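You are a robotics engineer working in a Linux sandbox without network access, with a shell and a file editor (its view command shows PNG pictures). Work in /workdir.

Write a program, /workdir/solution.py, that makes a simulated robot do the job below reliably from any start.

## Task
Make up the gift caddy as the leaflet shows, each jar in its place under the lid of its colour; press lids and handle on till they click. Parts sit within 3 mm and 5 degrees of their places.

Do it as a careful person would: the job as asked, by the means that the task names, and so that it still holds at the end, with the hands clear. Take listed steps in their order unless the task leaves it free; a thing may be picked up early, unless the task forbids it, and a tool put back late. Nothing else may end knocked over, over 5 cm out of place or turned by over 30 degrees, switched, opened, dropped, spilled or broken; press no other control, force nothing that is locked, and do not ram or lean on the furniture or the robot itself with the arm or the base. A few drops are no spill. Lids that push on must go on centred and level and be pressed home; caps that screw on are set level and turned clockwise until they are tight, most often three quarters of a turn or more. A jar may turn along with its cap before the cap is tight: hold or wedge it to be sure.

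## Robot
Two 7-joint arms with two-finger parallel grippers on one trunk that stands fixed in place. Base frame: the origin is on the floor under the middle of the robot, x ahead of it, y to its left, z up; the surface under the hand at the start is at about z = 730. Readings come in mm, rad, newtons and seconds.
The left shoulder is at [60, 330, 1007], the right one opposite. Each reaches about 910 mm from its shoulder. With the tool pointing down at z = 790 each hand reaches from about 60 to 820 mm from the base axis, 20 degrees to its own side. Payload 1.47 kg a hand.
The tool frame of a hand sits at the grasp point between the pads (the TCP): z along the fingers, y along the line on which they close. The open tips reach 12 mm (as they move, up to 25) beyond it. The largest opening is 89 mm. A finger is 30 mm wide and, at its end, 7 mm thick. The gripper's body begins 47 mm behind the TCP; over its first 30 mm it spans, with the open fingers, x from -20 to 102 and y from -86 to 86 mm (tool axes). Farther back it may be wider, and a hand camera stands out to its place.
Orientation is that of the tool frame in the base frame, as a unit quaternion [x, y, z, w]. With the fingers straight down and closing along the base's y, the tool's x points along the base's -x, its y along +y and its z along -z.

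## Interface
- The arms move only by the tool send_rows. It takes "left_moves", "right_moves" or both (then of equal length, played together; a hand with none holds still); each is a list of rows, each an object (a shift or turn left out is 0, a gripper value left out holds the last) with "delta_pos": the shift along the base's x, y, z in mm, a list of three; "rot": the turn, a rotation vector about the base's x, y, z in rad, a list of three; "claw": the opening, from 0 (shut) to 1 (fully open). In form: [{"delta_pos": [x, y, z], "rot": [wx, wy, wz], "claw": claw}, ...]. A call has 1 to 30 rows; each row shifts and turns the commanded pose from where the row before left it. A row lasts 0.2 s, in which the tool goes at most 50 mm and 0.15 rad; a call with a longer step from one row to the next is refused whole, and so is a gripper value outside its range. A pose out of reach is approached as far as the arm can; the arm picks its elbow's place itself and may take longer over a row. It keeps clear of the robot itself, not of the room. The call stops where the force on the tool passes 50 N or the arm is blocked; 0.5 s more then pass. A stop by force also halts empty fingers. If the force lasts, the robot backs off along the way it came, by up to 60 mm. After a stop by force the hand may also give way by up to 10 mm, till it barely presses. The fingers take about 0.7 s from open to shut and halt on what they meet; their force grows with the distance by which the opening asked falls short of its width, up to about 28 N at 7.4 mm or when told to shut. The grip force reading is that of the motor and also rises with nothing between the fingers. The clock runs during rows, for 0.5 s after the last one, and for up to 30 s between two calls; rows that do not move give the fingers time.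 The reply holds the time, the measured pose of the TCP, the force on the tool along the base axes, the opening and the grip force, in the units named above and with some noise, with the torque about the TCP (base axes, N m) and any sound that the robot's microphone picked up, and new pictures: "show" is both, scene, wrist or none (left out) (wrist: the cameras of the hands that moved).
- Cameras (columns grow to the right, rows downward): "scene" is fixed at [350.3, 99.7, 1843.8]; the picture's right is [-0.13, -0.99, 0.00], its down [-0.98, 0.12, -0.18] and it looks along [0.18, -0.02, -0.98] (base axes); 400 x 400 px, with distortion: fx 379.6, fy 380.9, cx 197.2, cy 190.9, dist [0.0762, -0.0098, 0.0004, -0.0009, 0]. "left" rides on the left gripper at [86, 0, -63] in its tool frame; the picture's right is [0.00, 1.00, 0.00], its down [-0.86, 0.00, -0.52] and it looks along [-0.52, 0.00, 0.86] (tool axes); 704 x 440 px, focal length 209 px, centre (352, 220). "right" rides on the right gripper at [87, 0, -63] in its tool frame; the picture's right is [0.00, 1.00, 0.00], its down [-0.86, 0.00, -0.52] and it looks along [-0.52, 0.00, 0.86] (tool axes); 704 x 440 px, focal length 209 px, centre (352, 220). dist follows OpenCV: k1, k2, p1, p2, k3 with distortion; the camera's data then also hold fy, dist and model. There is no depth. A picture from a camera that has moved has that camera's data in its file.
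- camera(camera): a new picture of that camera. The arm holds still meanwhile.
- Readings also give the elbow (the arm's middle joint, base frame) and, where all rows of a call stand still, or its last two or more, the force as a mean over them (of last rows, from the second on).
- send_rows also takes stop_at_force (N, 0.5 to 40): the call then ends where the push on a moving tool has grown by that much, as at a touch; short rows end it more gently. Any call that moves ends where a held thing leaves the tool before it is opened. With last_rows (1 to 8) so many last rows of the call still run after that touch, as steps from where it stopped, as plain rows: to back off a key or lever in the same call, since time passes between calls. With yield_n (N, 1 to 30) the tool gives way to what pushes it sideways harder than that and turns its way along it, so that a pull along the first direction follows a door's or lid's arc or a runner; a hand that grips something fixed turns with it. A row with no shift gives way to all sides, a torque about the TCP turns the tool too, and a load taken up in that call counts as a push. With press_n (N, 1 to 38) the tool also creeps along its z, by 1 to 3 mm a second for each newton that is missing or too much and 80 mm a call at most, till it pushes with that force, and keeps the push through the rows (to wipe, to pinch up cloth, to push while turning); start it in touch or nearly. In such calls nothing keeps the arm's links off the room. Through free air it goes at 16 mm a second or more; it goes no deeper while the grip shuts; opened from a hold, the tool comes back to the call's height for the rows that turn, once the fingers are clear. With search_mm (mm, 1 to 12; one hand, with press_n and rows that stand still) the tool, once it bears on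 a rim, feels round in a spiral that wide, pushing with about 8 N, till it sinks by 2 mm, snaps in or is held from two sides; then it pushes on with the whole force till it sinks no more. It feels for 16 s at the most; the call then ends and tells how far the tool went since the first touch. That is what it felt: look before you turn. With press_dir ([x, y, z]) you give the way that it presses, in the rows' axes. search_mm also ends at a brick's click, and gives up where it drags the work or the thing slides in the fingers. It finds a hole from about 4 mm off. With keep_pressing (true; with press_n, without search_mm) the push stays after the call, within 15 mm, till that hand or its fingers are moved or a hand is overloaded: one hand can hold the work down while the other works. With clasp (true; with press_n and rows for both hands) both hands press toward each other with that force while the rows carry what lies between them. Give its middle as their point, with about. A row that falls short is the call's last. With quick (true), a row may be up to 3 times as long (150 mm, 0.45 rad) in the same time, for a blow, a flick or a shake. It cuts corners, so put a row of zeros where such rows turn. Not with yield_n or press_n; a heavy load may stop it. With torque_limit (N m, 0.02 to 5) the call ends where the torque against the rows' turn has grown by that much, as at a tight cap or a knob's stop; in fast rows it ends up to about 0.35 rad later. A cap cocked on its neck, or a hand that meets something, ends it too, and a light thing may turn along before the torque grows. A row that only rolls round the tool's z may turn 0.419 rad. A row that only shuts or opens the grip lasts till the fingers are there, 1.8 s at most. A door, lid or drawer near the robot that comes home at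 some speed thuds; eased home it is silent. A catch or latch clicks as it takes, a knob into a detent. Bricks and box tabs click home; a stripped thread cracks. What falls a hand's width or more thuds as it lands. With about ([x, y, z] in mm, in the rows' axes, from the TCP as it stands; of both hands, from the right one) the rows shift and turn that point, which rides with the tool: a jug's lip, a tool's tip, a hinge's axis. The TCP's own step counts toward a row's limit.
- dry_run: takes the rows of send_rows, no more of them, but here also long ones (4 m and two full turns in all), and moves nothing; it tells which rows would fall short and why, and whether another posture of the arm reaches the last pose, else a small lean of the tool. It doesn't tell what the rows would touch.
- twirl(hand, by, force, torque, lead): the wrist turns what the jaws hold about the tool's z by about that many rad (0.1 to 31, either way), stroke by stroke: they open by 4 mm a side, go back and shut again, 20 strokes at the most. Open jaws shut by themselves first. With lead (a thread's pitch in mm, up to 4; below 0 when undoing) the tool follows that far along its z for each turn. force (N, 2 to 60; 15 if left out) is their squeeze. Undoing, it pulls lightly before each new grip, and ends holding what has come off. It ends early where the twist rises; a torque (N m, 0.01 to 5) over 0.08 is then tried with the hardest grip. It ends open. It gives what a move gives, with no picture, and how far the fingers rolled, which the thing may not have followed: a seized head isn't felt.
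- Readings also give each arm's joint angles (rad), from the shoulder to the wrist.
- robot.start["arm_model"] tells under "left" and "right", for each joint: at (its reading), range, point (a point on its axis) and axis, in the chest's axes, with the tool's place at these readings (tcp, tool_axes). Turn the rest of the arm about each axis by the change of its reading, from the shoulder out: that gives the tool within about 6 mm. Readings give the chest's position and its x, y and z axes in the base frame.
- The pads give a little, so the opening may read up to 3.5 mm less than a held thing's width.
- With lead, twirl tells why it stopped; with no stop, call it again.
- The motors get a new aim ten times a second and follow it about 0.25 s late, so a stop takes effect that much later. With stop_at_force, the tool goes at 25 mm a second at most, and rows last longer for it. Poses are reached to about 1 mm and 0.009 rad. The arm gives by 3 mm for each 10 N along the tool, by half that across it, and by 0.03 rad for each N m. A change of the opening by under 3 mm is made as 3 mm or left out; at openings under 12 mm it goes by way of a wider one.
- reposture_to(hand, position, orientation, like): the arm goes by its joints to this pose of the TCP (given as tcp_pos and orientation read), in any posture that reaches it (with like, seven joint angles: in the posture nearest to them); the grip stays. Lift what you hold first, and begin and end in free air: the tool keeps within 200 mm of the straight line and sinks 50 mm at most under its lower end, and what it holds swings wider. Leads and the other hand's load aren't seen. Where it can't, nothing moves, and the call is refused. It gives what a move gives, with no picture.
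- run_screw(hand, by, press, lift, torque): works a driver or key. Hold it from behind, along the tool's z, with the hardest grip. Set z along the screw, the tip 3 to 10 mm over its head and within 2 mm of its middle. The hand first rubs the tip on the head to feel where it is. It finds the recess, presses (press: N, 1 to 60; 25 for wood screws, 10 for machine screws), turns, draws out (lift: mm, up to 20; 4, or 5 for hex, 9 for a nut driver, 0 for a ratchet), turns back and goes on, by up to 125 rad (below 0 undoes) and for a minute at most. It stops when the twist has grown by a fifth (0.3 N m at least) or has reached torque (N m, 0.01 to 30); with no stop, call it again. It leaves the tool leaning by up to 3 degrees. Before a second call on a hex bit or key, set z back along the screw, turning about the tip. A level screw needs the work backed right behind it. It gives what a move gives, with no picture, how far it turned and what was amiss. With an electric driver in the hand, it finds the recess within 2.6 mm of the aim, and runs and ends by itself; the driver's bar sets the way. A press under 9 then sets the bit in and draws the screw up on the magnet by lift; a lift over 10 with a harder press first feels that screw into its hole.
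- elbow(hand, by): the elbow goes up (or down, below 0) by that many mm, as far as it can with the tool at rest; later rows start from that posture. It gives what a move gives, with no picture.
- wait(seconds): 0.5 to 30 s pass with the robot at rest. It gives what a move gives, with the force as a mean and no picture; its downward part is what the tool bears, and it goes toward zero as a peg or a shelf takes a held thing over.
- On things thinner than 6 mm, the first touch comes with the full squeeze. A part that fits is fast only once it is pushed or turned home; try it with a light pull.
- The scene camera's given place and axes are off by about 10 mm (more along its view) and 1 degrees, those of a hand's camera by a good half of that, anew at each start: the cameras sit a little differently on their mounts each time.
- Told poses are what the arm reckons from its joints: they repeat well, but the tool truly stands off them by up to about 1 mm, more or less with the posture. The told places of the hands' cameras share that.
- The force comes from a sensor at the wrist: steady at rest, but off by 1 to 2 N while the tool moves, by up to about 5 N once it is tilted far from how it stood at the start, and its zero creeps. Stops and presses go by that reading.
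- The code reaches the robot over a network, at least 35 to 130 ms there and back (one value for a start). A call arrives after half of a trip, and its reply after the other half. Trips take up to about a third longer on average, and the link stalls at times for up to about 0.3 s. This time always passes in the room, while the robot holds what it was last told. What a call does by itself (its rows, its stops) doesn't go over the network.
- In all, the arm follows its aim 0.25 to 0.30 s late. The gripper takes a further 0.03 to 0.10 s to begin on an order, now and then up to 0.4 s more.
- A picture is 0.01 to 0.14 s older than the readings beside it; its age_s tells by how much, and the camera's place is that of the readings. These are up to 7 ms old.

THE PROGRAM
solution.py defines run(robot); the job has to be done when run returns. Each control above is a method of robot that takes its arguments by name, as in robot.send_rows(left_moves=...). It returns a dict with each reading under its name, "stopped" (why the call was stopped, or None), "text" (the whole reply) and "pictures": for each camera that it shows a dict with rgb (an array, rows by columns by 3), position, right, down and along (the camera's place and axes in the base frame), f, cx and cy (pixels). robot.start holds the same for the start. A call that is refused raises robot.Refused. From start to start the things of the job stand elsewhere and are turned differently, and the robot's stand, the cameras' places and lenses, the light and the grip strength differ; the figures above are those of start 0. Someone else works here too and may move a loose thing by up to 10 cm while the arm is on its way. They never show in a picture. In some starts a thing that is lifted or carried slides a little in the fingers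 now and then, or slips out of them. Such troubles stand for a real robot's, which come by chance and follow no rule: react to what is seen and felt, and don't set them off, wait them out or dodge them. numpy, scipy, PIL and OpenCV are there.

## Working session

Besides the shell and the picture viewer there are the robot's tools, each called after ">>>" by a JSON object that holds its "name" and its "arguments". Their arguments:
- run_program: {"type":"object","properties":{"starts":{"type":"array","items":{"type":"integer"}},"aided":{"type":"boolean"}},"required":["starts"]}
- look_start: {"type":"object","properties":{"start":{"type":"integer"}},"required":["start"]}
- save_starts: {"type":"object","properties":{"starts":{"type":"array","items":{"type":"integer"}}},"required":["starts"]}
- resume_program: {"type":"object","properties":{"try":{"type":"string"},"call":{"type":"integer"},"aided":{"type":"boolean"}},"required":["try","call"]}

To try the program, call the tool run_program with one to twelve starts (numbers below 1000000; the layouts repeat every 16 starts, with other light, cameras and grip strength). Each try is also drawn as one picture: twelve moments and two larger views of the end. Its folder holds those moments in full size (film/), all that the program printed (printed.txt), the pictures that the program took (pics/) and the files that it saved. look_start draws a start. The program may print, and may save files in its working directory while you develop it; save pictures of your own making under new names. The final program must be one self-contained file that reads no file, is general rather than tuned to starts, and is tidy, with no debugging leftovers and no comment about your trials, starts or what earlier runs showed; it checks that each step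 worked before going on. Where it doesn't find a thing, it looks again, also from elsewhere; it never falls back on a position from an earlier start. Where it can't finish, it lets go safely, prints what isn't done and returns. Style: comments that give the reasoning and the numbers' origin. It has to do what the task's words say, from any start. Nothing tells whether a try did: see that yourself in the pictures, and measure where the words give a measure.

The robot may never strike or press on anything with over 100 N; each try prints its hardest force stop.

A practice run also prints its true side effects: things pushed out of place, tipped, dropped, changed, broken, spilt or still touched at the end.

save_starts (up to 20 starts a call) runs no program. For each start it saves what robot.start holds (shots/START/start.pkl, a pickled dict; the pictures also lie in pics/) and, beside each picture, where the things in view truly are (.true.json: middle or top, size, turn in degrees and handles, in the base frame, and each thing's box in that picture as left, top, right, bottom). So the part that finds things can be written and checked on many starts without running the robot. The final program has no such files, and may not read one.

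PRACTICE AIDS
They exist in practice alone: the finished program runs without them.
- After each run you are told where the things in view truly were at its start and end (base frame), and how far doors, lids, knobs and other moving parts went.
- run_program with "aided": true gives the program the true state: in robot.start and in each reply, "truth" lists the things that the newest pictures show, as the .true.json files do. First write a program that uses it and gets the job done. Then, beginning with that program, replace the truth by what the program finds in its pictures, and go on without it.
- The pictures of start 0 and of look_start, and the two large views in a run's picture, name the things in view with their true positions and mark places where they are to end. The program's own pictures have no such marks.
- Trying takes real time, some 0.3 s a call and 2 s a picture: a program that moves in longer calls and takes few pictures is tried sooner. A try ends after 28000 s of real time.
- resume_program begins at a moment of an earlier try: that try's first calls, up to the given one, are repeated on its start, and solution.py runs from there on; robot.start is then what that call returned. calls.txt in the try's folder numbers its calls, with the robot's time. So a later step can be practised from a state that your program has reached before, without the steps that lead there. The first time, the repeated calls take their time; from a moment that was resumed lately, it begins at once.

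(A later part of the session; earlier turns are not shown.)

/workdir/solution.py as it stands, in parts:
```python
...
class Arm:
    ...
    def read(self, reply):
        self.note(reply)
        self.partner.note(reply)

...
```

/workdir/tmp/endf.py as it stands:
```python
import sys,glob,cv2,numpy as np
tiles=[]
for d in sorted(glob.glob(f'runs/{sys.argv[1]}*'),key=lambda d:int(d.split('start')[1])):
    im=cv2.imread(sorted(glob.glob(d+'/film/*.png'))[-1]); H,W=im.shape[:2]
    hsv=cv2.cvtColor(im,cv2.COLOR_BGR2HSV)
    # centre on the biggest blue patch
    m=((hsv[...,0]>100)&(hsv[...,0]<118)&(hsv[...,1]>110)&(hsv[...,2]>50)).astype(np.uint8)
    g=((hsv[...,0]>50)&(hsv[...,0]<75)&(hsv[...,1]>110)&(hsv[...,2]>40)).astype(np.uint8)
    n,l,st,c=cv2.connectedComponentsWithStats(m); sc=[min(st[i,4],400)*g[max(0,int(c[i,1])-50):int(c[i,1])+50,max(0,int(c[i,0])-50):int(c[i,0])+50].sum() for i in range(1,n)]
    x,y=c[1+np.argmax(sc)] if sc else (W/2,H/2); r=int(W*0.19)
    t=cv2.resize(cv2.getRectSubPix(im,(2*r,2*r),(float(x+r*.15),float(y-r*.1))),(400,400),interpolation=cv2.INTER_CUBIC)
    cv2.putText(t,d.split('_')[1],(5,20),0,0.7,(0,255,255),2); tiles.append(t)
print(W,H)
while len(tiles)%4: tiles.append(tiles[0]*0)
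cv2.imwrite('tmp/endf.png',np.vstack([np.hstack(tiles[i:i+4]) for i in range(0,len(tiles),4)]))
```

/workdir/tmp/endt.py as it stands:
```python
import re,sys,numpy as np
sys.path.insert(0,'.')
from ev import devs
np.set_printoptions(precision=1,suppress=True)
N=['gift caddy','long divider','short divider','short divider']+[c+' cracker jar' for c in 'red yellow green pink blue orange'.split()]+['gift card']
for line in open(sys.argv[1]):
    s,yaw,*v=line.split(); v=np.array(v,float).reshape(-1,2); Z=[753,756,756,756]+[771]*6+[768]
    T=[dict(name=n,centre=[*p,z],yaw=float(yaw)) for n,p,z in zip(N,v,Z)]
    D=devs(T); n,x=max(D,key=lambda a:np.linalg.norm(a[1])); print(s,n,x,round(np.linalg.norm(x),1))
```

>>> {"name": "run_program", "arguments": {"starts": [70,71,72,73,74,75,76,77,78,79,80,81]}}

```text
start 70: the program ran to its end; ended at 726 s after 368 calls; force stops 0; side effects: none; picture: runs/039_start70/film.png
truly, at the start (base frame, mm): gift caddy middle [735.0, 73.0, 753.0], turned -101.0 degrees; long divider middle [590.0, 80.0, 754.0], turned -90.0 degrees; short divider middle [510.0, 80.0, 754.0], turned -90.0 degrees; short divider middle [550.0, 80.0, 754.0], turned -90.0 degrees; red cracker jar middle [744.0, 431.0, 765.0], turned 136.0 degrees; yellow cracker jar middle [444.0, 419.0, 765.0], turned -30.0 degrees; green cracker jar middle [928.0, 368.0, 765.0], turned -70.0 degrees; pink cracker jar middle [446.0, 277.0, 765.0], turned 62.0 degrees; blue cracker jar middle [685.0, 289.0, 765.0], turned -120.0 degrees; orange cracker jar middle [538.0, 451.0, 765.0], turned -163.0 degrees; gift card middle [810.0, 325.0, 768.0], turned -90.0 degrees; red jar lid middle [723.0, -157.0, 737.0], turned 45.0 degrees; yellow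 jar lid middle [359.0, -149.0, 737.0], turned -102.0 degrees; green jar lid middle [381.0, 89.0, 737.0], turned -79.0 degrees; pink jar lid middle [499.0, -214.0, 737.0], turned 156.0 degrees; blue jar lid middle [593.0, -172.0, 737.0], turned 49.0 degrees
truly, at the end (base frame, mm): gift caddy middle [731.0, 71.0, 753.0], turned -101.0 degrees; long divider middle [735.0, 70.0, 756.0], turned -101.0 degrees; short divider middle [728.0, 35.0, 756.0], turned -11.0 degrees; short divider middle [742.0, 105.0, 756.0], turned -12.0 degrees; red cracker jar middle [784.0, 134.0, 771.0], turned 121.0 degrees; yellow cracker jar middle [770.0, 64.0, 771.0], turned -75.0 degrees; green cracker jar middle [756.0, -7.0, 771.0], turned -56.0 degrees; pink cracker jar middle [714.0, 148.0, 771.0], turned 62.0 degrees; blue cracker jar middle [700.0, 79.0, 771.0], turned 180.0 degrees; orange cracker jar middle [684.0, 7.0, 771.0], turned 121.0 degrees; gift card middle [658.0, 85.0, 768.0], turned -101.0 degrees; red jar lid middle [784.0, 134.0, 803.0], turned 46.0 degrees; yellow jar lid middle [770.0, 64.0, 803.0], turned -102.0 degrees; green jar lid middle [756.0, -7.0, 803.0], turned -95.0 degrees; pink jar lid middle [714.0, 148.0, 803.0], turned 140.0 degrees; blue jar lid middle [700.0, 79.0, 803.0], turned 34.0 degrees

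start 71: the program ran to its end; ended at 797 s after 400 calls; force stops 0; side effects: none; picture: runs/039_start71/film.png
truly, at the start (base frame, mm): gift caddy middle [700.0, 83.0, 753.0], turned -96.0 degrees; long divider middle [590.0, 80.0, 754.0], turned -90.0 degrees; short divider middle [510.0, 80.0, 754.0], turned -90.0 degrees; short divider middle [550.0, 80.0, 754.0], turned -90.0 degrees; red cracker jar middle [864.0, 458.0, 765.0], turned 160.0 degrees; yellow cracker jar middle [541.0, 260.0, 765.0], turned -174.0 degrees; green cracker jar middle [680.0, 339.0, 765.0], turned -125.0 degrees; pink cracker jar middle [400.0, 126.0, 765.0], turned 169.0 degrees; blue cracker jar middle [571.0, 351.0, 765.0], turned -151.0 degrees; orange cracker jar middle [454.0, 290.0, 765.0], turned 171.0 degrees; gift card middle [810.0, 325.0, 768.0], turned -90.0 degrees; red jar lid middle [399.0, -79.0, 737.0], turned -95.0 degrees; yellow jar lid middle [457.0, -198.0, 737.0], turned 22.0 degrees; green jar lid middle [505.0, -98.0, 737.0], turned 51.0 degrees; pink jar lid middle [806.0, -129.0, 737.0], turned 115.0 degrees; blue jar lid middle [716.0, -106.0, 737.0], turned -94.0 degrees
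truly, at the end (base frame, mm): gift caddy middle [697.0, 86.0, 753.0], turned -96.0 degrees; long divider middle [702.0, 86.0, 756.0], turned -96.0 degrees; short divider middle [698.0, 50.0, 756.0], turned -6.0 degrees; short divider middle [706.0, 122.0, 756.0], turned -7.0 degrees; red cracker jar middle [745.0, 153.0, 771.0], turned 130.0 degrees; yellow cracker jar middle [738.0, 82.0, 771.0], turned 123.0 degrees; green cracker jar middle [731.0, 12.0, 771.0], turned -170.0 degrees; pink cracker jar middle [674.0, 162.0, 771.0], turned -176.0 degrees; blue cracker jar middle [667.0, 91.0, 771.0], turned 164.0 degrees; orange cracker jar middle [657.0, 18.0, 771.0], turned 155.0 degrees; gift card middle [624.0, 94.0, 768.0], turned -96.0 degrees; red jar lid middle [745.0, 153.0, 803.0], turned -66.0 degrees; yellow jar lid middle [738.0, 82.0, 803.0], turned 20.0 degrees; green jar lid middle [731.0, 12.0, 803.0], turned 66.0 degrees; pink jar lid middle [674.0, 162.0, 803.0], turned 130.0 degrees; blue jar lid middle [667.0, 91.0, 803.0], turned -94.0 degrees
Trying again: the yellow jar slipped out of the fingers.
Trying again: the yellow jar has been moved.

start 72: the program ran to its end; ended at 734 s after 368 calls; force stops 0; side effects: none; picture: runs/039_start72/film.png
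truly, at the start (base frame, mm): gift caddy middle [734.0, 100.0, 753.0], turned -92.0 degrees; long divider middle [590.0, 80.0, 754.0], turned -90.0 degrees; short divider middle [510.0, 80.0, 754.0], turned -90.0 degrees; short divider middle [550.0, 80.0, 754.0], turned -90.0 degrees; red cracker jar middle [889.0, 402.0, 765.0], turned -137.0 degrees; yellow cracker jar middle [399.0, 158.0, 765.0], turned 164.0 degrees; green cracker jar middle [631.0, 436.0, 765.0], turned -26.0 degrees; pink cracker jar middle [572.0, 254.0, 765.0], turned 169.0 degrees; blue cracker jar middle [461.0, 344.0, 765.0], turned 160.0 degrees; orange cracker jar middle [680.0, 310.0, 765.0], turned -126.0 degrees; gift card middle [810.0, 325.0, 768.0], turned -90.0 degrees; red jar lid middle [517.0, -90.0, 737.0], turned 31.0 degrees; yellow jar lid middle [636.0, -184.0, 737.0], turned -102.0 degrees; green jar lid middle [721.0, -169.0, 737.0], turned 91.0 degrees; pink jar lid middle [395.0, 27.0, 737.0], turned -55.0 degrees; blue jar lid middle [817.0, -145.0, 737.0], turned 59.0 degrees
truly, at the end (base frame, mm): gift caddy middle [733.0, 101.0, 753.0], turned -92.0 degrees; long divider middle [737.0, 101.0, 756.0], turned -92.0 degrees; short divider middle [736.0, 65.0, 756.0], turned -2.0 degrees; short divider middle [738.0, 137.0, 756.0], turned -2.0 degrees; red cracker jar middle [776.0, 172.0, 771.0], turned -151.0 degrees; yellow cracker jar middle [773.0, 100.0, 771.0], turned 164.0 degrees; green cracker jar middle [770.0, 29.0, 771.0], turned -86.0 degrees; pink cracker jar middle [704.0, 174.0, 771.0], turned 170.0 degrees; blue cracker jar middle [702.0, 103.0, 771.0], turned 115.0 degrees; orange cracker jar middle [697.0, 31.0, 771.0], turned -171.0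 degrees; gift card middle [657.0, 104.0, 768.0], turned -92.0 degrees; red jar lid middle [776.0, 172.0, 803.0], turned 32.0 degrees; yellow jar lid middle [773.0, 100.0, 803.0], turned -101.0 degrees; green jar lid middle [770.0, 29.0, 803.0], turned 107.0 degrees; pink jar lid middle [704.0, 174.0, 803.0], turned -54.0 degrees; blue jar lid middle [702.0, 103.0, 803.0], turned 90.0 degrees

start 73: the program ran to its end; ended at 753 s after 395 calls; force stops 0; side effects: none; picture: runs/039_start73/film.png
truly, at the start (base frame, mm): gift caddy middle [737.0, 179.0, 753.0], turned -97.0 degrees; long divider middle [590.0, 180.0, 754.0], turned -90.0 degrees; short divider middle [510.0, 180.0, 754.0], turned -90.0 degrees; short divider middle [550.0, 180.0, 754.0], turned -90.0 degrees; red cracker jar middle [397.0, 261.0, 765.0], turned 0.0 degrees; yellow cracker jar middle [710.0, 534.0, 765.0], turned 124.0 degrees; green cracker jar middle [859.0, 511.0, 765.0], turned 79.0 degrees; pink cracker jar middle [577.0, 481.0, 765.0], turned 89.0 degrees; blue cracker jar middle [520.0, 363.0, 765.0], turned -21.0 degrees; orange cracker jar middle [689.0, 382.0, 765.0], turned -6.0 degrees; gift card middle [810.0, 425.0, 768.0], turned -90.0 degrees; red jar lid middle [563.0, -35.0, 737.0], turned 126.0 degrees; yellow jar lid middle [827.0, -58.0, 737.0], turned 18.0 degrees; green jar lid middle [537.0, 58.0, 737.0], turned -107.0 degrees; pink jar lid middle [370.0, 106.0, 737.0], turned 13.0 degrees; blue jar lid middle [695.0, -25.0, 737.0], turned -94.0 degrees
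truly, at the end (base frame, mm): gift caddy middle [735.0, 182.0, 753.0], turned -97.0 degrees; long divider middle [740.0, 181.0, 756.0], turned -97.0 degrees; short divider middle [736.0, 146.0, 756.0], turned -7.0 degrees; short divider middle [744.0, 217.0, 756.0], turned -7.0 degrees; red cracker jar middle [784.0, 248.0, 771.0], turned 30.0 degrees; yellow cracker jar middle [776.0, 177.0, 771.0], turned 63.0 degrees; green cracker jar middle [767.0, 106.0, 771.0], turned 94.0 degrees; pink cracker jar middle [712.0, 258.0, 771.0], turned 73.0 degrees; blue cracker jar middle [704.0, 185.0, 771.0], turned -66.0 degrees; orange cracker jar middle [696.0, 113.0, 771.0], turned -52.0 degrees; gift card middle [661.0, 191.0, 768.0], turned -97.0 degrees; red jar lid middle [784.0, 248.0, 803.0], turned 140.0 degrees; yellow jar lid middle [776.0, 177.0, 803.0], turned 77.0 degrees; green jar lid middle [767.0, 106.0, 803.0], turned -107.0 degrees; pink jar lid middle [712.0, 258.0, 803.0], turned 12.0 degrees; blue jar lid middle [705.0, 185.0, 803.0], turned -124.0 degrees
Trying again: the green lid has been moved.

start 74: the program ran to its end; ended at 908 s after 429 calls; force stops 0; side effects: none; picture: runs/039_start74/film.png
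truly, at the start (base frame, mm): gift caddy middle [716.0, 80.0, 753.0], turned -90.0 degrees; long divider middle [590.0, 80.0, 754.0], turned -90.0 degrees; short divider middle [510.0, 80.0, 754.0], turned -90.0 degrees; short divider middle [550.0, 80.0, 754.0], turned -90.0 degrees; red cracker jar middle [738.0, 269.0, 765.0], turned -142.0 degrees; yellow cracker jar middle [705.0, 433.0, 765.0], turned -54.0 degrees; green cracker jar middle [882.0, 439.0, 765.0], turned 31.0 degrees; pink cracker jar middle [548.0, 372.0, 765.0], turned 120.0 degrees; blue cracker jar middle [451.0, 433.0, 765.0], turned 26.0 degrees; orange cracker jar middle [382.0, 155.0, 765.0], turned 13.0 degrees; gift card middle [810.0, 325.0, 768.0], turned -90.0 degrees; red jar lid middle [407.0, -86.0, 737.0], turned -165.0 degrees; yellow jar lid middle [753.0, -155.0, 737.0], turned 104.0 degrees; green jar lid middle [434.0, 6.0, 737.0], turned -84.0 degrees; pink jar lid middle [655.0, -119.0, 737.0], turned -88.0 degrees; blue jar lid middle [555.0, -162.0, 737.0], turned -159.0 degrees
truly, at the end (base frame, mm): gift caddy middle [707.0, 81.0, 753.0], turned -91.0 degrees; long divider middle [711.0, 81.0, 756.0], turned -91.0 degrees; short divider middle [711.0, 45.0, 756.0], turned -1.0 degrees; short divider middle [712.0, 117.0, 756.0], turned -2.0 degrees; red cracker jar middle [749.0, 151.0, 771.0], turned -142.0 degrees; yellow cracker jar middle [747.0, 82.0, 771.0], turned -99.0 degrees; green cracker jar middle [745.0, 7.0, 771.0], turned 79.0 degrees; pink cracker jar middle [676.0, 153.0, 771.0], turned 105.0 degrees; blue cracker jar middle [675.0, 82.0, 771.0], turned -34.0 degrees; orange cracker jar middle [673.0, 10.0, 771.0], turned -2.0 degrees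; gift card middle [632.0, 82.0, 768.0], turned -91.0 degrees; red jar lid middle [749.0, 151.0, 803.0], turned -166.0 degrees; yellow jar lid middle [747.0, 82.0, 803.0], turned 134.0 degrees; green jar lid middle [745.0, 7.0, 803.0], turned -84.0 degrees; pink jar lid middle [676.0, 153.0, 803.0], turned -87.0 degrees; blue jar lid middle [675.0, 82.0, 803.0], turned -159.0 degrees
Trying again: the second short divider doesn't go into its slot.
Trying again: the green jar slipped out of the fingers.

start 75: the program ran to its end; ended at 945 s after 468 calls; force stops 0; side effects: none; picture: runs/039_start75/film.png
truly, at the start (base frame, mm): gift caddy middle [725.0, 120.0, 753.0], turned -80.0 degrees; long divider middle [590.0, 130.0, 754.0], turned -90.0 degrees; short divider middle [510.0, 130.0, 754.0], turned -90.0 degrees; short divider middle [550.0, 130.0, 754.0], turned -90.0 degrees; red cracker jar middle [553.0, 287.0, 765.0], turned 68.0 degrees; yellow cracker jar middle [423.0, 244.0, 765.0], turned 3.0 degrees; green cracker jar middle [787.0, 517.0, 765.0], turned 150.0 degrees; pink cracker jar middle [604.0, 466.0, 765.0], turned 106.0 degrees; blue cracker jar middle [562.0, 382.0, 765.0], turned -111.0 degrees; orange cracker jar middle [382.0, 350.0, 765.0], turned -29.0 degrees; gift card middle [810.0, 375.0, 768.0], turned -90.0 degrees; red jar lid middle [561.0, -161.0, 737.0], turned -93.0 degrees; yellow jar lid middle [564.0, -70.0, 737.0], turned 153.0 degrees; green jar lid middle [378.0, -108.0, 737.0], turned -171.0 degrees; pink jar lid middle [419.0, 106.0, 737.0], turned 166.0 degrees; blue jar lid middle [843.0, -91.0, 737.0], turned 175.0 degrees
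truly, at the end (base frame, mm): gift caddy middle [707.0, 126.0, 753.0], turned -99.0 degrees; long divider middle [712.0, 126.0, 756.0], turned -99.0 degrees; short divider middle [706.0, 90.0, 756.0], turned -8.0 degrees; short divider middle [717.0, 161.0, 756.0], turned -9.0 degrees; red cracker jar middle [758.0, 192.0, 771.0], turned 66.0 degrees; yellow cracker jar middle [747.0, 121.0, 771.0], turned -27.0 degrees; green cracker jar middle [736.0, 50.0, 771.0], turned 169.0 degrees; pink cracker jar middle [686.0, 203.0, 771.0], turned 76.0 degrees; blue cracker jar middle [676.0, 133.0, 771.0], turned -84.0 degrees; orange cracker jar middle [666.0, 61.0, 771.0], turned -74.0 degrees; gift card middle [633.0, 138.0, 768.0], turned -98.0 degrees; red jar lid middle [758.0, 192.0, 803.0], turned -80.0 degrees; yellow jar lid middle [747.0, 121.0, 803.0], turned 138.0 degrees; green jar lid middle [736.0, 50.0, 803.0], turned -169.0 degrees; pink jar lid middle [686.0, 203.0, 803.0], turned -179.0 degrees; blue jar lid middle [676.0, 133.0, 803.0], turned -173.0 degrees
Trying again: the green jar slipped out of the fingers.
Trying again: the blue lid caught on the jar's rim.

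start 76: the program ran to its end; ended at 683 s after 348 calls; force stops 0; side effects: none; picture: runs/039_start76/film.png
truly, at the start (base frame, mm): gift caddy middle [733.0, 85.0, 753.0], turned -96.0 degrees; long divider middle [590.0, 80.0, 754.0], turned -90.0 degrees; short divider middle [510.0, 80.0, 754.0], turned -90.0 degrees; short divider middle [550.0, 80.0, 754.0], turned -90.0 degrees; red cracker jar middle [712.0, 303.0, 765.0], turned -167.0 degrees; yellow cracker jar middle [450.0, 312.0, 765.0], turned -145.0 degrees; green cracker jar middle [784.0, 411.0, 765.0], turned 126.0 degrees; pink cracker jar middle [530.0, 210.0, 765.0], turned 67.0 degrees; blue cracker jar middle [574.0, 298.0, 765.0], turned -85.0 degrees; orange cracker jar middle [621.0, 405.0, 765.0], turned -119.0 degrees; gift card middle [810.0, 325.0, 768.0], turned -90.0 degrees; red jar lid middle [372.0, 31.0, 737.0], turned 52.0 degrees; yellow jar lid middle [737.0, -133.0, 737.0], turned 112.0 degrees; green jar lid middle [563.0, -89.0, 737.0], turned -108.0 degrees; pink jar lid middle [433.0, -116.0, 737.0], turned -53.0 degrees; blue jar lid middle [645.0, -146.0, 737.0], turned -91.0 degrees
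truly, at the end (base frame, mm): gift caddy middle [731.0, 88.0, 753.0], turned -97.0 degrees; long divider middle [735.0, 88.0, 756.0], turned -97.0 degrees; short divider middle [731.0, 52.0, 756.0], turned -6.0 degrees; short divider middle [739.0, 124.0, 756.0], turned -7.0 degrees; red cracker jar middle [778.0, 156.0, 771.0], turned 178.0 degrees; yellow cracker jar middle [771.0, 84.0, 771.0], turned -175.0 degrees; green cracker jar middle [764.0, 12.0, 771.0], turned 96.0 degrees; pink cracker jar middle [707.0, 164.0, 771.0], turned 66.0 degrees; blue cracker jar middle [700.0, 92.0, 771.0], turned -131.0 degrees; orange cracker jar middle [690.0, 20.0, 771.0], turned -164.0 degrees; gift card middle [657.0, 97.0, 768.0], turned -96.0 degrees; red jar lid middle [778.0, 156.0, 803.0], turned 52.0 degrees; yellow jar lid middle [771.0, 84.0, 803.0], turned 130.0 degrees; green jar lid middle [764.0, 12.0, 803.0], turned -108.0 degrees; pink jar lid middle [707.0, 164.0, 803.0], turned -53.0 degrees; blue jar lid middle [700.0, 92.0, 803.0], turned -93.0 degrees

start 77: the program ran to its end; ended at 732 s after 376 calls; force stops 0; side effects: none; picture: runs/039_start77/film.png
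truly, at the start (base frame, mm): gift caddy middle [738.0, 155.0, 753.0], turned -97.0 degrees; long divider middle [590.0, 130.0, 754.0], turned -90.0 degrees; short divider middle [510.0, 130.0, 754.0], turned -90.0 degrees; short divider middle [550.0, 130.0, 754.0], turned -90.0 degrees; red cracker jar middle [746.0, 390.0, 765.0], turned -150.0 degrees; yellow cracker jar middle [653.0, 508.0, 765.0], turned -56.0 degrees; green cracker jar middle [893.0, 452.0, 765.0], turned 14.0 degrees; pink cracker jar middle [495.0, 448.0, 765.0], turned 44.0 degrees; blue cracker jar middle [658.0, 350.0, 765.0], turned 74.0 degrees; orange cracker jar middle [452.0, 248.0, 765.0], turned -175.0 degrees; gift card middle [810.0, 375.0, 768.0], turned -90.0 degrees; red jar lid middle [717.0, -40.0, 737.0], turned 14.0 degrees; yellow jar lid middle [783.0, -158.0, 737.0], turned 165.0 degrees; green jar lid middle [612.0, -153.0, 737.0], turned -109.0 degrees; pink jar lid middle [386.0, -52.0, 737.0], turned 114.0 degrees; blue jar lid middle [600.0, -311.0, 737.0], turned -88.0 degrees
truly, at the end (base frame, mm): gift caddy middle [737.0, 159.0, 753.0], turned -98.0 degrees; long divider middle [742.0, 158.0, 756.0], turned -98.0 degrees; short divider middle [737.0, 123.0, 756.0], turned -7.0 degrees; short divider middle [746.0, 194.0, 756.0], turned -8.0 degrees; red cracker jar middle [788.0, 225.0, 771.0], turned 179.0 degrees; yellow cracker jar middle [778.0, 155.0, 771.0], turned -146.0 degrees; green cracker jar middle [768.0, 83.0, 771.0], turned 27.0 degrees; pink cracker jar middle [715.0, 234.0, 771.0], turned 31.0 degrees; blue cracker jar middle [706.0, 164.0, 771.0], turned 30.0 degrees; orange cracker jar middle [696.0, 92.0, 771.0], turned 154.0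 degrees; gift card middle [663.0, 167.0, 768.0], turned -97.0 degrees; red jar lid middle [788.0, 225.0, 803.0], turned 43.0 degrees; yellow jar lid middle [778.0, 155.0, 803.0], turned -151.0 degrees; green jar lid middle [768.0, 83.0, 803.0], turned -79.0 degrees; pink jar lid middle [715.0, 234.0, 803.0], turned 115.0 degrees; blue jar lid middle [706.0, 164.0, 803.0], turned 3.0 degrees

start 78: the program ran to its end; ended at 756 s after 372 calls; force stops 0; side effects: none; picture: runs/039_start78/film.png
truly, at the start (base frame, mm): gift caddy middle [733.0, 122.0, 753.0], turned -105.0 degrees; long divider middle [590.0, 80.0, 754.0], turned -90.0 degrees; short divider middle [510.0, 80.0, 754.0], turned -90.0 degrees; short divider middle [550.0, 80.0, 754.0], turned -90.0 degrees; red cracker jar middle [573.0, 292.0, 765.0], turned 87.0 degrees; yellow cracker jar middle [536.0, 431.0, 765.0], turned -161.0 degrees; green cracker jar middle [754.0, 421.0, 765.0], turned 136.0 degrees; pink cracker jar middle [411.0, 224.0, 765.0], turned 113.0 degrees; blue cracker jar middle [656.0, 367.0, 765.0], turned 68.0 degrees; orange cracker jar middle [445.0, 325.0, 765.0], turned 159.0 degrees; gift card middle [810.0, 325.0, 768.0], turned -90.0 degrees; red jar lid middle [396.0, -126.0, 737.0], turned -172.0 degrees; yellow jar lid middle [721.0, -210.0, 737.0], turned -84.0 degrees; green jar lid middle [426.0, 43.0, 737.0], turned 0.0 degrees; pink jar lid middle [781.0, -111.0, 737.0], turned -133.0 degrees; blue jar lid middle [885.0, -198.0, 737.0], turned -55.0 degrees
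truly, at the end (base frame, mm): gift caddy middle [728.0, 121.0, 753.0], turned -105.0 degrees; long divider middle [732.0, 120.0, 756.0], turned -105.0 degrees; short divider middle [722.0, 85.0, 756.0], turned -15.0 degrees; short divider middle [742.0, 154.0, 756.0], turned -16.0 degrees; red cracker jar middle [785.0, 180.0, 771.0], turned 72.0 degrees; yellow cracker jar middle [766.0, 110.0, 771.0], turned 127.0 degrees; green cracker jar middle [748.0, 42.0, 771.0], turned 76.0 degrees; pink cracker jar middle [715.0, 198.0, 771.0], turned 112.0 degrees; blue cracker jar middle [698.0, 129.0, 771.0], turned 101.0 degrees; orange cracker jar middle [677.0, 60.0, 771.0], turned 128.0 degrees; gift card middle [656.0, 141.0, 768.0], turned -105.0 degrees; red jar lid middle [785.0, 180.0, 803.0], turned -142.0 degrees; yellow jar lid middle [766.0, 110.0, 803.0], turned -25.0 degrees; green jar lid middle [748.0, 42.0, 803.0], turned -18.0 degrees; pink jar lid middle [715.0, 198.0, 803.0], turned -104.0 degrees; blue jar lid middle [698.0, 129.0, 803.0], turned -26.0 degrees
Trying again: the first short divider doesn't go into its slot.
Trying again: the pink lid caught on the jar's rim.

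start 79: the program ran to its end; ended at 842 s after 420 calls; force stops 0; side effects: none; picture: runs/039_start79/film.png
truly, at the start (base frame, mm): gift caddy middle [697.0, 50.0, 753.0], turned -90.0 degrees; long divider middle [590.0, 30.0, 754.0], turned -90.0 degrees; short divider middle [510.0, 30.0, 754.0], turned -90.0 degrees; short divider middle [550.0, 30.0, 754.0], turned -90.0 degrees; red cracker jar middle [725.0, 355.0, 765.0], turned -52.0 degrees; yellow cracker jar middle [590.0, 410.0, 765.0], turned -143.0 degrees; green cracker jar middle [333.0, 291.0, 765.0], turned 134.0 degrees; pink cracker jar middle [397.0, 136.0, 765.0], turned -106.0 degrees; blue cracker jar middle [645.0, 248.0, 765.0], turned 46.0 degrees; orange cracker jar middle [491.0, 214.0, 765.0], turned 22.0 degrees; gift card middle [810.0, 275.0, 768.0], turned -90.0 degrees; red jar lid middle [639.0, -143.0, 737.0], turned 11.0 degrees; yellow jar lid middle [532.0, -262.0, 737.0], turned 164.0 degrees; green jar lid middle [397.0, 38.0, 737.0], turned -62.0 degrees; pink jar lid middle [631.0, -269.0, 737.0], turned 82.0 degrees; blue jar lid middle [775.0, -161.0, 737.0], turned 121.0 degrees
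truly, at the end (base frame, mm): gift caddy middle [692.0, 53.0, 753.0], turned -90.0 degrees; long divider middle [697.0, 53.0, 756.0], turned -90.0 degrees; short divider middle [696.0, 18.0, 756.0], turned 0.0 degrees; short divider middle [697.0, 89.0, 756.0], turned -1.0 degrees; red cracker jar middle [733.0, 125.0, 771.0], turned -68.0 degrees; yellow cracker jar middle [732.0, 54.0, 771.0], turned -142.0 degrees; green cracker jar middle [732.0, -19.0, 771.0], turned -166.0 degrees; pink cracker jar middle [660.0, 126.0, 771.0], turned -92.0 degrees; blue cracker jar middle [660.0, 53.0, 771.0], turned 15.0 degrees; orange cracker jar middle [659.0, -18.0, 771.0], turned 22.0 degrees; gift card middle [618.0, 55.0, 768.0], turned -90.0 degrees; red jar lid middle [733.0, 125.0, 803.0], turned 10.0 degrees; yellow jar lid middle [732.0, 54.0, 803.0], turned 179.0 degrees; green jar lid middle [732.0, -19.0, 803.0], turned -61.0 degrees; pink jar lid middle [660.0, 126.0, 803.0], turned 110.0 degrees; blue jar lid middle [660.0, 53.0, 803.0], turned 150.0 degrees

start 80: the program ran to its end; ended at 871 s after 411 calls; force stops 0; side effects: none; picture: runs/039_start80/film.png
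truly, at the start (base frame, mm): gift caddy middle [716.0, 80.0, 753.0], turned -90.0 degrees; long divider middle [590.0, 80.0, 754.0], turned -90.0 degrees; short divider middle [510.0, 80.0, 754.0], turned -90.0 degrees; short divider middle [550.0, 80.0, 754.0], turned -90.0 degrees; red cracker jar middle [742.0, 268.0, 765.0], turned 173.0 degrees; yellow cracker jar middle [538.0, 293.0, 765.0], turned -156.0 degrees; green cracker jar middle [659.0, 391.0, 765.0], turned 43.0 degrees; pink cracker jar middle [633.0, 262.0, 765.0], turned 178.0 degrees; blue cracker jar middle [431.0, 234.0, 765.0], turned -166.0 degrees; orange cracker jar middle [491.0, 425.0, 765.0], turned -156.0 degrees; gift card middle [810.0, 325.0, 768.0], turned -90.0 degrees; red jar lid middle [449.0, -240.0, 737.0], turned -152.0 degrees; yellow jar lid middle [844.0, -209.0, 737.0], turned 31.0 degrees; green jar lid middle [594.0, -104.0, 737.0], turned -96.0 degrees; pink jar lid middle [408.0, -28.0, 737.0], turned 45.0 degrees; blue jar lid middle [723.0, -121.0, 737.0], turned -73.0 degrees
truly, at the end (base frame, mm): gift caddy middle [713.0, 85.0, 753.0], turned -90.0 degrees; long divider middle [717.0, 85.0, 756.0], turned -90.0 degrees; short divider middle [717.0, 49.0, 756.0], turned 0.0 degrees; short divider middle [718.0, 121.0, 756.0], turned -1.0 degrees; red cracker jar middle [753.0, 156.0, 771.0], turned 173.0 degrees; yellow cracker jar middle [753.0, 85.0, 771.0], turned 159.0 degrees; green cracker jar middle [753.0, 13.0, 771.0], turned -5.0 degrees; pink cracker jar middle [681.0, 157.0, 771.0], turned 177.0 degrees; blue cracker jar middle [682.0, 87.0, 771.0], turned 165.0 degrees; orange cracker jar middle [681.0, 13.0, 771.0], turned 96.0 degrees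; gift card middle [638.0, 85.0, 768.0], turned -90.0 degrees; red jar lid middle [753.0, 156.0, 803.0], turned -123.0 degrees; yellow jar lid middle [753.0, 85.0, 803.0], turned 105.0 degrees; green jar lid middle [753.0, 13.0, 803.0], turned -97.0 degrees; pink jar lid middle [681.0, 157.0, 803.0], turned 34.0 degrees; blue jar lid middle [682.0, 87.0, 803.0], turned -44.0 degrees
Trying again: the second short divider slipped out of the fingers.
Trying again: the orange jar slipped out of the fingers.

start 81: the program ran to its end; ended at 702 s after 347 calls; force stops 0; side effects: none; picture: runs/039_start81/film.png
truly, at the start (base frame, mm): gift caddy middle [732.0, 98.0, 753.0], turned -100.0 degrees; long divider middle [590.0, 80.0, 754.0], turned -90.0 degrees; short divider middle [510.0, 80.0, 754.0], turned -90.0 degrees; short divider middle [550.0, 80.0, 754.0], turned -90.0 degrees; red cracker jar middle [879.0, 428.0, 765.0], turned 43.0 degrees; yellow cracker jar middle [732.0, 438.0, 765.0], turned -165.0 degrees; green cracker jar middle [565.0, 259.0, 765.0], turned -34.0 degrees; pink cracker jar middle [427.0, 251.0, 765.0], turned 176.0 degrees; blue cracker jar middle [623.0, 369.0, 765.0], turned 138.0 degrees; orange cracker jar middle [523.0, 385.0, 765.0], turned -31.0 degrees; gift card middle [810.0, 325.0, 768.0], turned -90.0 degrees; red jar lid middle [464.0, -176.0, 737.0], turned -158.0 degrees; yellow jar lid middle [583.0, -216.0, 737.0], turned 41.0 degrees; green jar lid middle [423.0, 170.0, 737.0], turned -13.0 degrees; pink jar lid middle [442.0, 78.0, 737.0], turned -85.0 degrees; blue jar lid middle [622.0, -111.0, 737.0], turned 149.0 degrees
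truly, at the end (base frame, mm): gift caddy middle [729.0, 102.0, 753.0], turned -100.0 degrees; long divider middle [734.0, 101.0, 756.0], turned -100.0 degrees; short divider middle [728.0, 66.0, 756.0], turned -9.0 degrees; short divider middle [740.0, 137.0, 756.0], turned -10.0 degrees; red cracker jar middle [782.0, 166.0, 771.0], turned 43.0 degrees; yellow cracker jar middle [768.0, 96.0, 771.0], turned 134.0 degrees; green cracker jar middle [758.0, 25.0, 771.0], turned -49.0 degrees; pink cracker jar middle [710.0, 179.0, 771.0], turned 177.0 degrees; blue cracker jar middle [698.0, 108.0, 771.0], turned 169.0 degrees; orange cracker jar middle [686.0, 36.0, 771.0], turned -93.0 degrees; gift card middle [656.0, 115.0, 768.0], turned -99.0 degrees; red jar lid middle [782.0, 166.0, 803.0], turned -129.0 degrees; yellow jar lid middle [768.0, 96.0, 803.0], turned 56.0 degrees; green jar lid middle [758.0, 25.0, 803.0], turned -27.0 degrees; pink jar lid middle [710.0, 179.0, 803.0], turned -70.0 degrees; blue jar lid middle [698.0, 108.0, 803.0], turned 150.0 degrees
```

```bash
cd /workdir && cat > tmp/e039.txt <<'EOF'
70 -101 731 71 735 70 728 35 742 105 784 134 770 64 756 -7 714 148 700 79 684 7 658 85
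71 -96 697 86 702 86 698 50 706 122 745 153 738 82 731 12 674 162 667 91 657 18 624 94
72 -92 733 101 737 101 736 65 738 137 776 172 773 100 770 29 704 174 702 103 697 31 657 104
73 -97 735 182 740 181 736 146 744 217 784 248 776 177 767 106 712 258 704 185 696 113 661 191
74 -91 707 81 711 81 711 45 712 117 749 151 747 82 745 7 676 153 675 82 673 10 632 82
75 -99 707 126 712 126 706 90 717 161 758 192 747 121 736 50 686 203 676 133 666 61 633 138
76 -97 731 88 735 88 731 52 739 124 778 156 771 84 764 12 707 164 700 92 690 20 657 97
77 -98 737 159 742 158 737 123 746 194 788 225 778 155 768 83 715 234 706 164 696 92 663 167
78 -105 728 121 732 120 722 85 742 154 785 180 766 110 748 42 715 198 698 129 677 60 656 141
79 -90 692 53 697 53 696 18 697 89 733 125 732 54 732 -19 660 126 660 53 659 -18 618 55
80 -90 713 85 717 85 717 49 718 121 753 156 753 85 753 13 681 157 682 87 681 13 638 85
81 -100 729 102 734 101 728 66 740 137 782 166 768 96 758 25 710 179 698 108 686 36 656 115
EOF
sed -i 's/R@(4,0)/R@(4.5,0)/' ev.py; python tmp/endt.py tmp/e039.txt; python tmp/endf.py 039
```

```text
70 oraj [-1.9 -0.1  0. ] 1.9
71 grej [1.4 2.1 0. ] 2.5
72 gifc [-2.1 -0.1  0. ] 2.1
73 oraj [ 0.7 -1.   0. ] 1.2
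74 yelj [-0.5  1.8  0. ] 1.9
75 bluj [-0.2  2.2  0. ] 2.3
76 redj [-1.5  0.9  0. ] 1.7
77 gifc [-0.4 -1.7  0. ] 1.7
78 oraj [-1.7 -0.3  0. ] 1.7
79 yelj [-0.5  1.3  0. ] 1.4
80 bluj [0.5 1.9 0. ] 1.9
81 grej [1. 1. 0.] 1.4
640 400
```

View /workdir/tmp/endf.png

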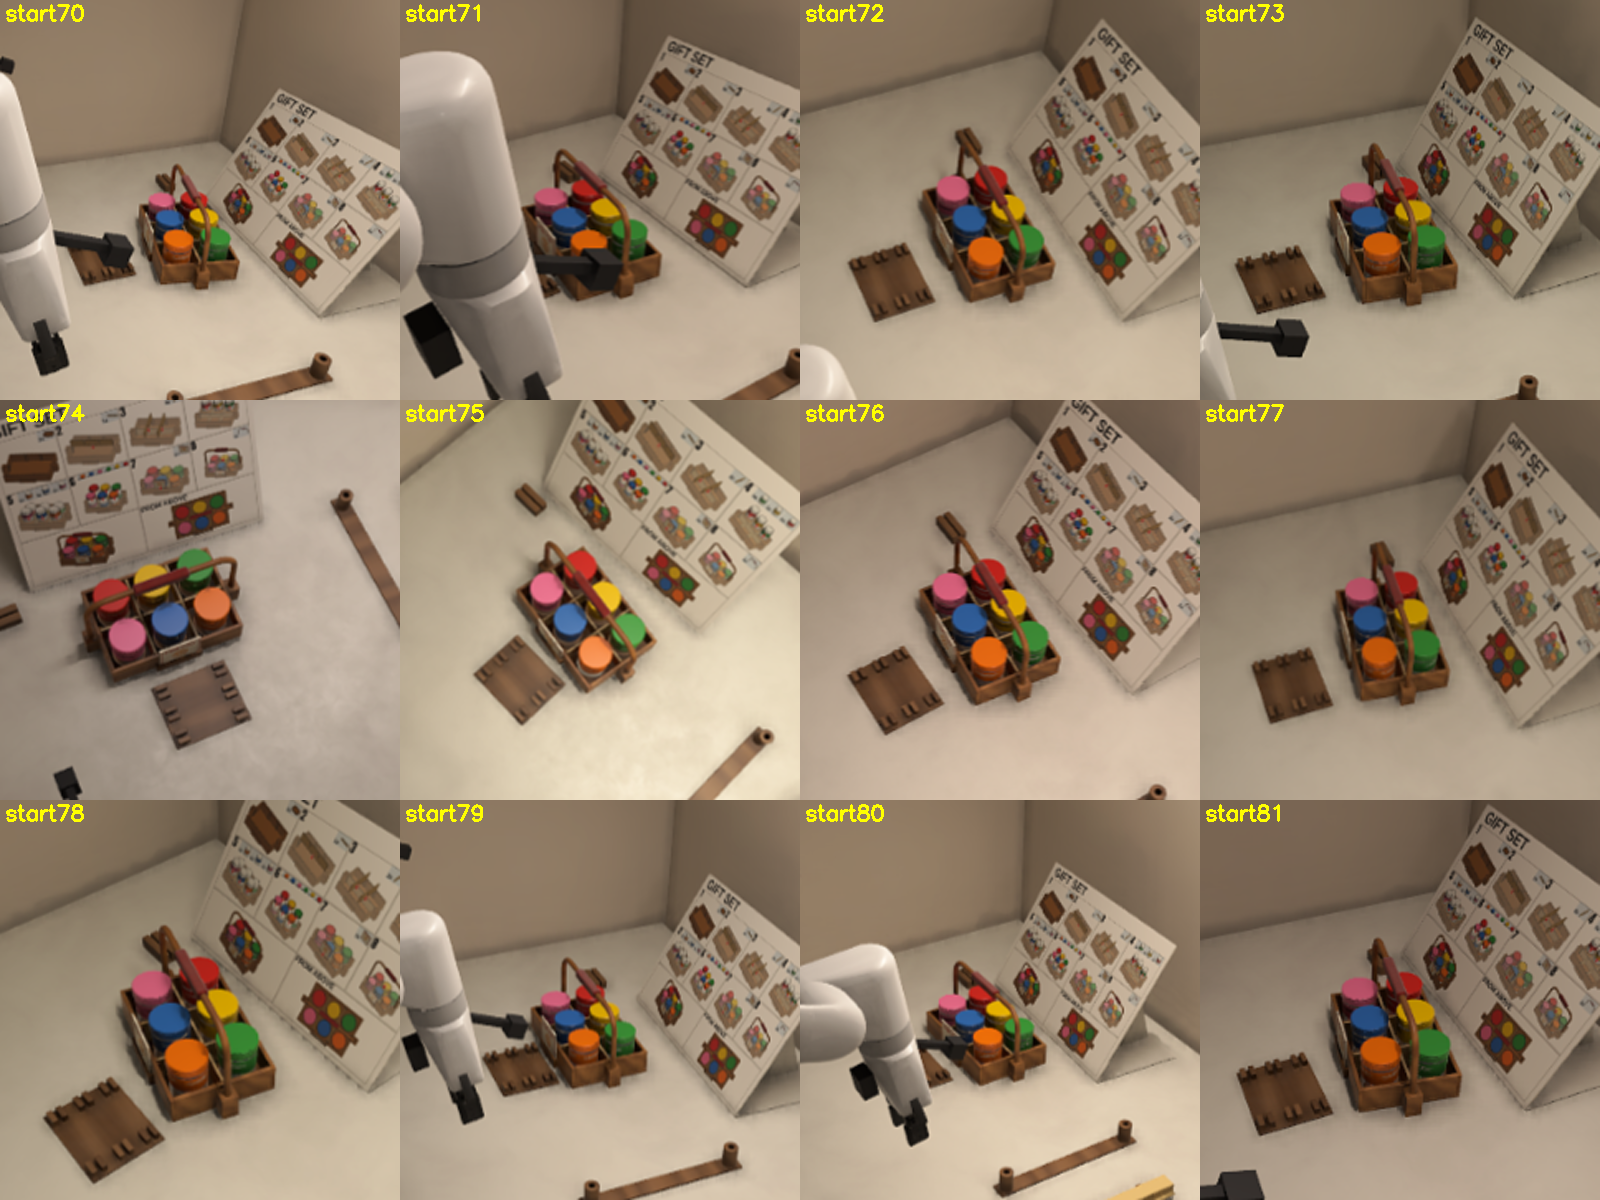

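```bash
cd /workdir && sed -n 1,40p solution.py && grep -n -i -E "#.*(start|trial|test|tuned|showed|earlier|practice|debug|todo|run )|\"\"\".*(trial|tuned|showed|earlier|practice|debug)" solution.py; awk 'length>120' solution.py | wc -l; python -m pyflakes solution.py 2>&1 | head; python - <<'EOF'
import ast,re,collections
src=open('/workdir/solution.py').read(); t=ast.parse(src)
names=[n.name for n in ast.walk(t) if isinstance(n,(ast.FunctionDef,ast.ClassDef))]+[x.id for n in t.body if isinstance(n,ast.Assign) for tg in n.targets for x in ast.walk(tg) if isinstance(x,ast.Name)]
c=collections.Counter(re.findall(r'\w+',src)); print('used once:',[n for n in names if c[n]<2 and not n.startswith('__')])
EOF
```

```text
"""Makes up the gift caddy in the leaflet's order: long divider, short dividers, jars, lids, card, handle.

Both hand cameras first look over the table. That reveals their true mounts, and the kit is found by
laying each part's edges on the pictures. Then each part is looked at from close by, gripped by the
hand that can best bring it to its place, looked at again over the caddy, set in by feel and checked.
What has been moved or has slipped is searched for, set upright if need be, and taken anew.

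Lengths are in mm, forces in N and angles in degrees unless told otherwise. Poses are in the base frame.
"""

import contextlib
import dataclasses
import functools
import itertools

import cv2
import numpy as np
from scipy import fft
from scipy.optimize import least_squares, linear_sum_assignment
from scipy.spatial.transform import Rotation

X, Y, UP = np.eye(3)
inverse = np.linalg.inv


# ---------------------------------------------------------------- poses (4 x 4, mm and degrees)

def pose(place=(0, 0, 0), axes=np.eye(3)):
    T = np.eye(4)
    T[:3, :3], T[:3, 3] = axes, place
    return T


def spin(axis, degrees):
    return Rotation.from_rotvec(np.radians(degrees) * np.asarray(axis, float)).as_matrix()


def standing(x, y, z, yaw=0.0):
    return pose((x, y, z), spin(UP, yaw))

340:# run along their x. The caddy's x points away from its card pocket. Sizes are measured on the parts.
601:    # Steps of about 0.8 pixels, but no more than some 10000 trials in all.
1550:DRAG = 50.0     # a stroke of the fingertips; after a longer one they would run off a rolling jar
0
python3.13: No module named pyflakes
used once: []
```

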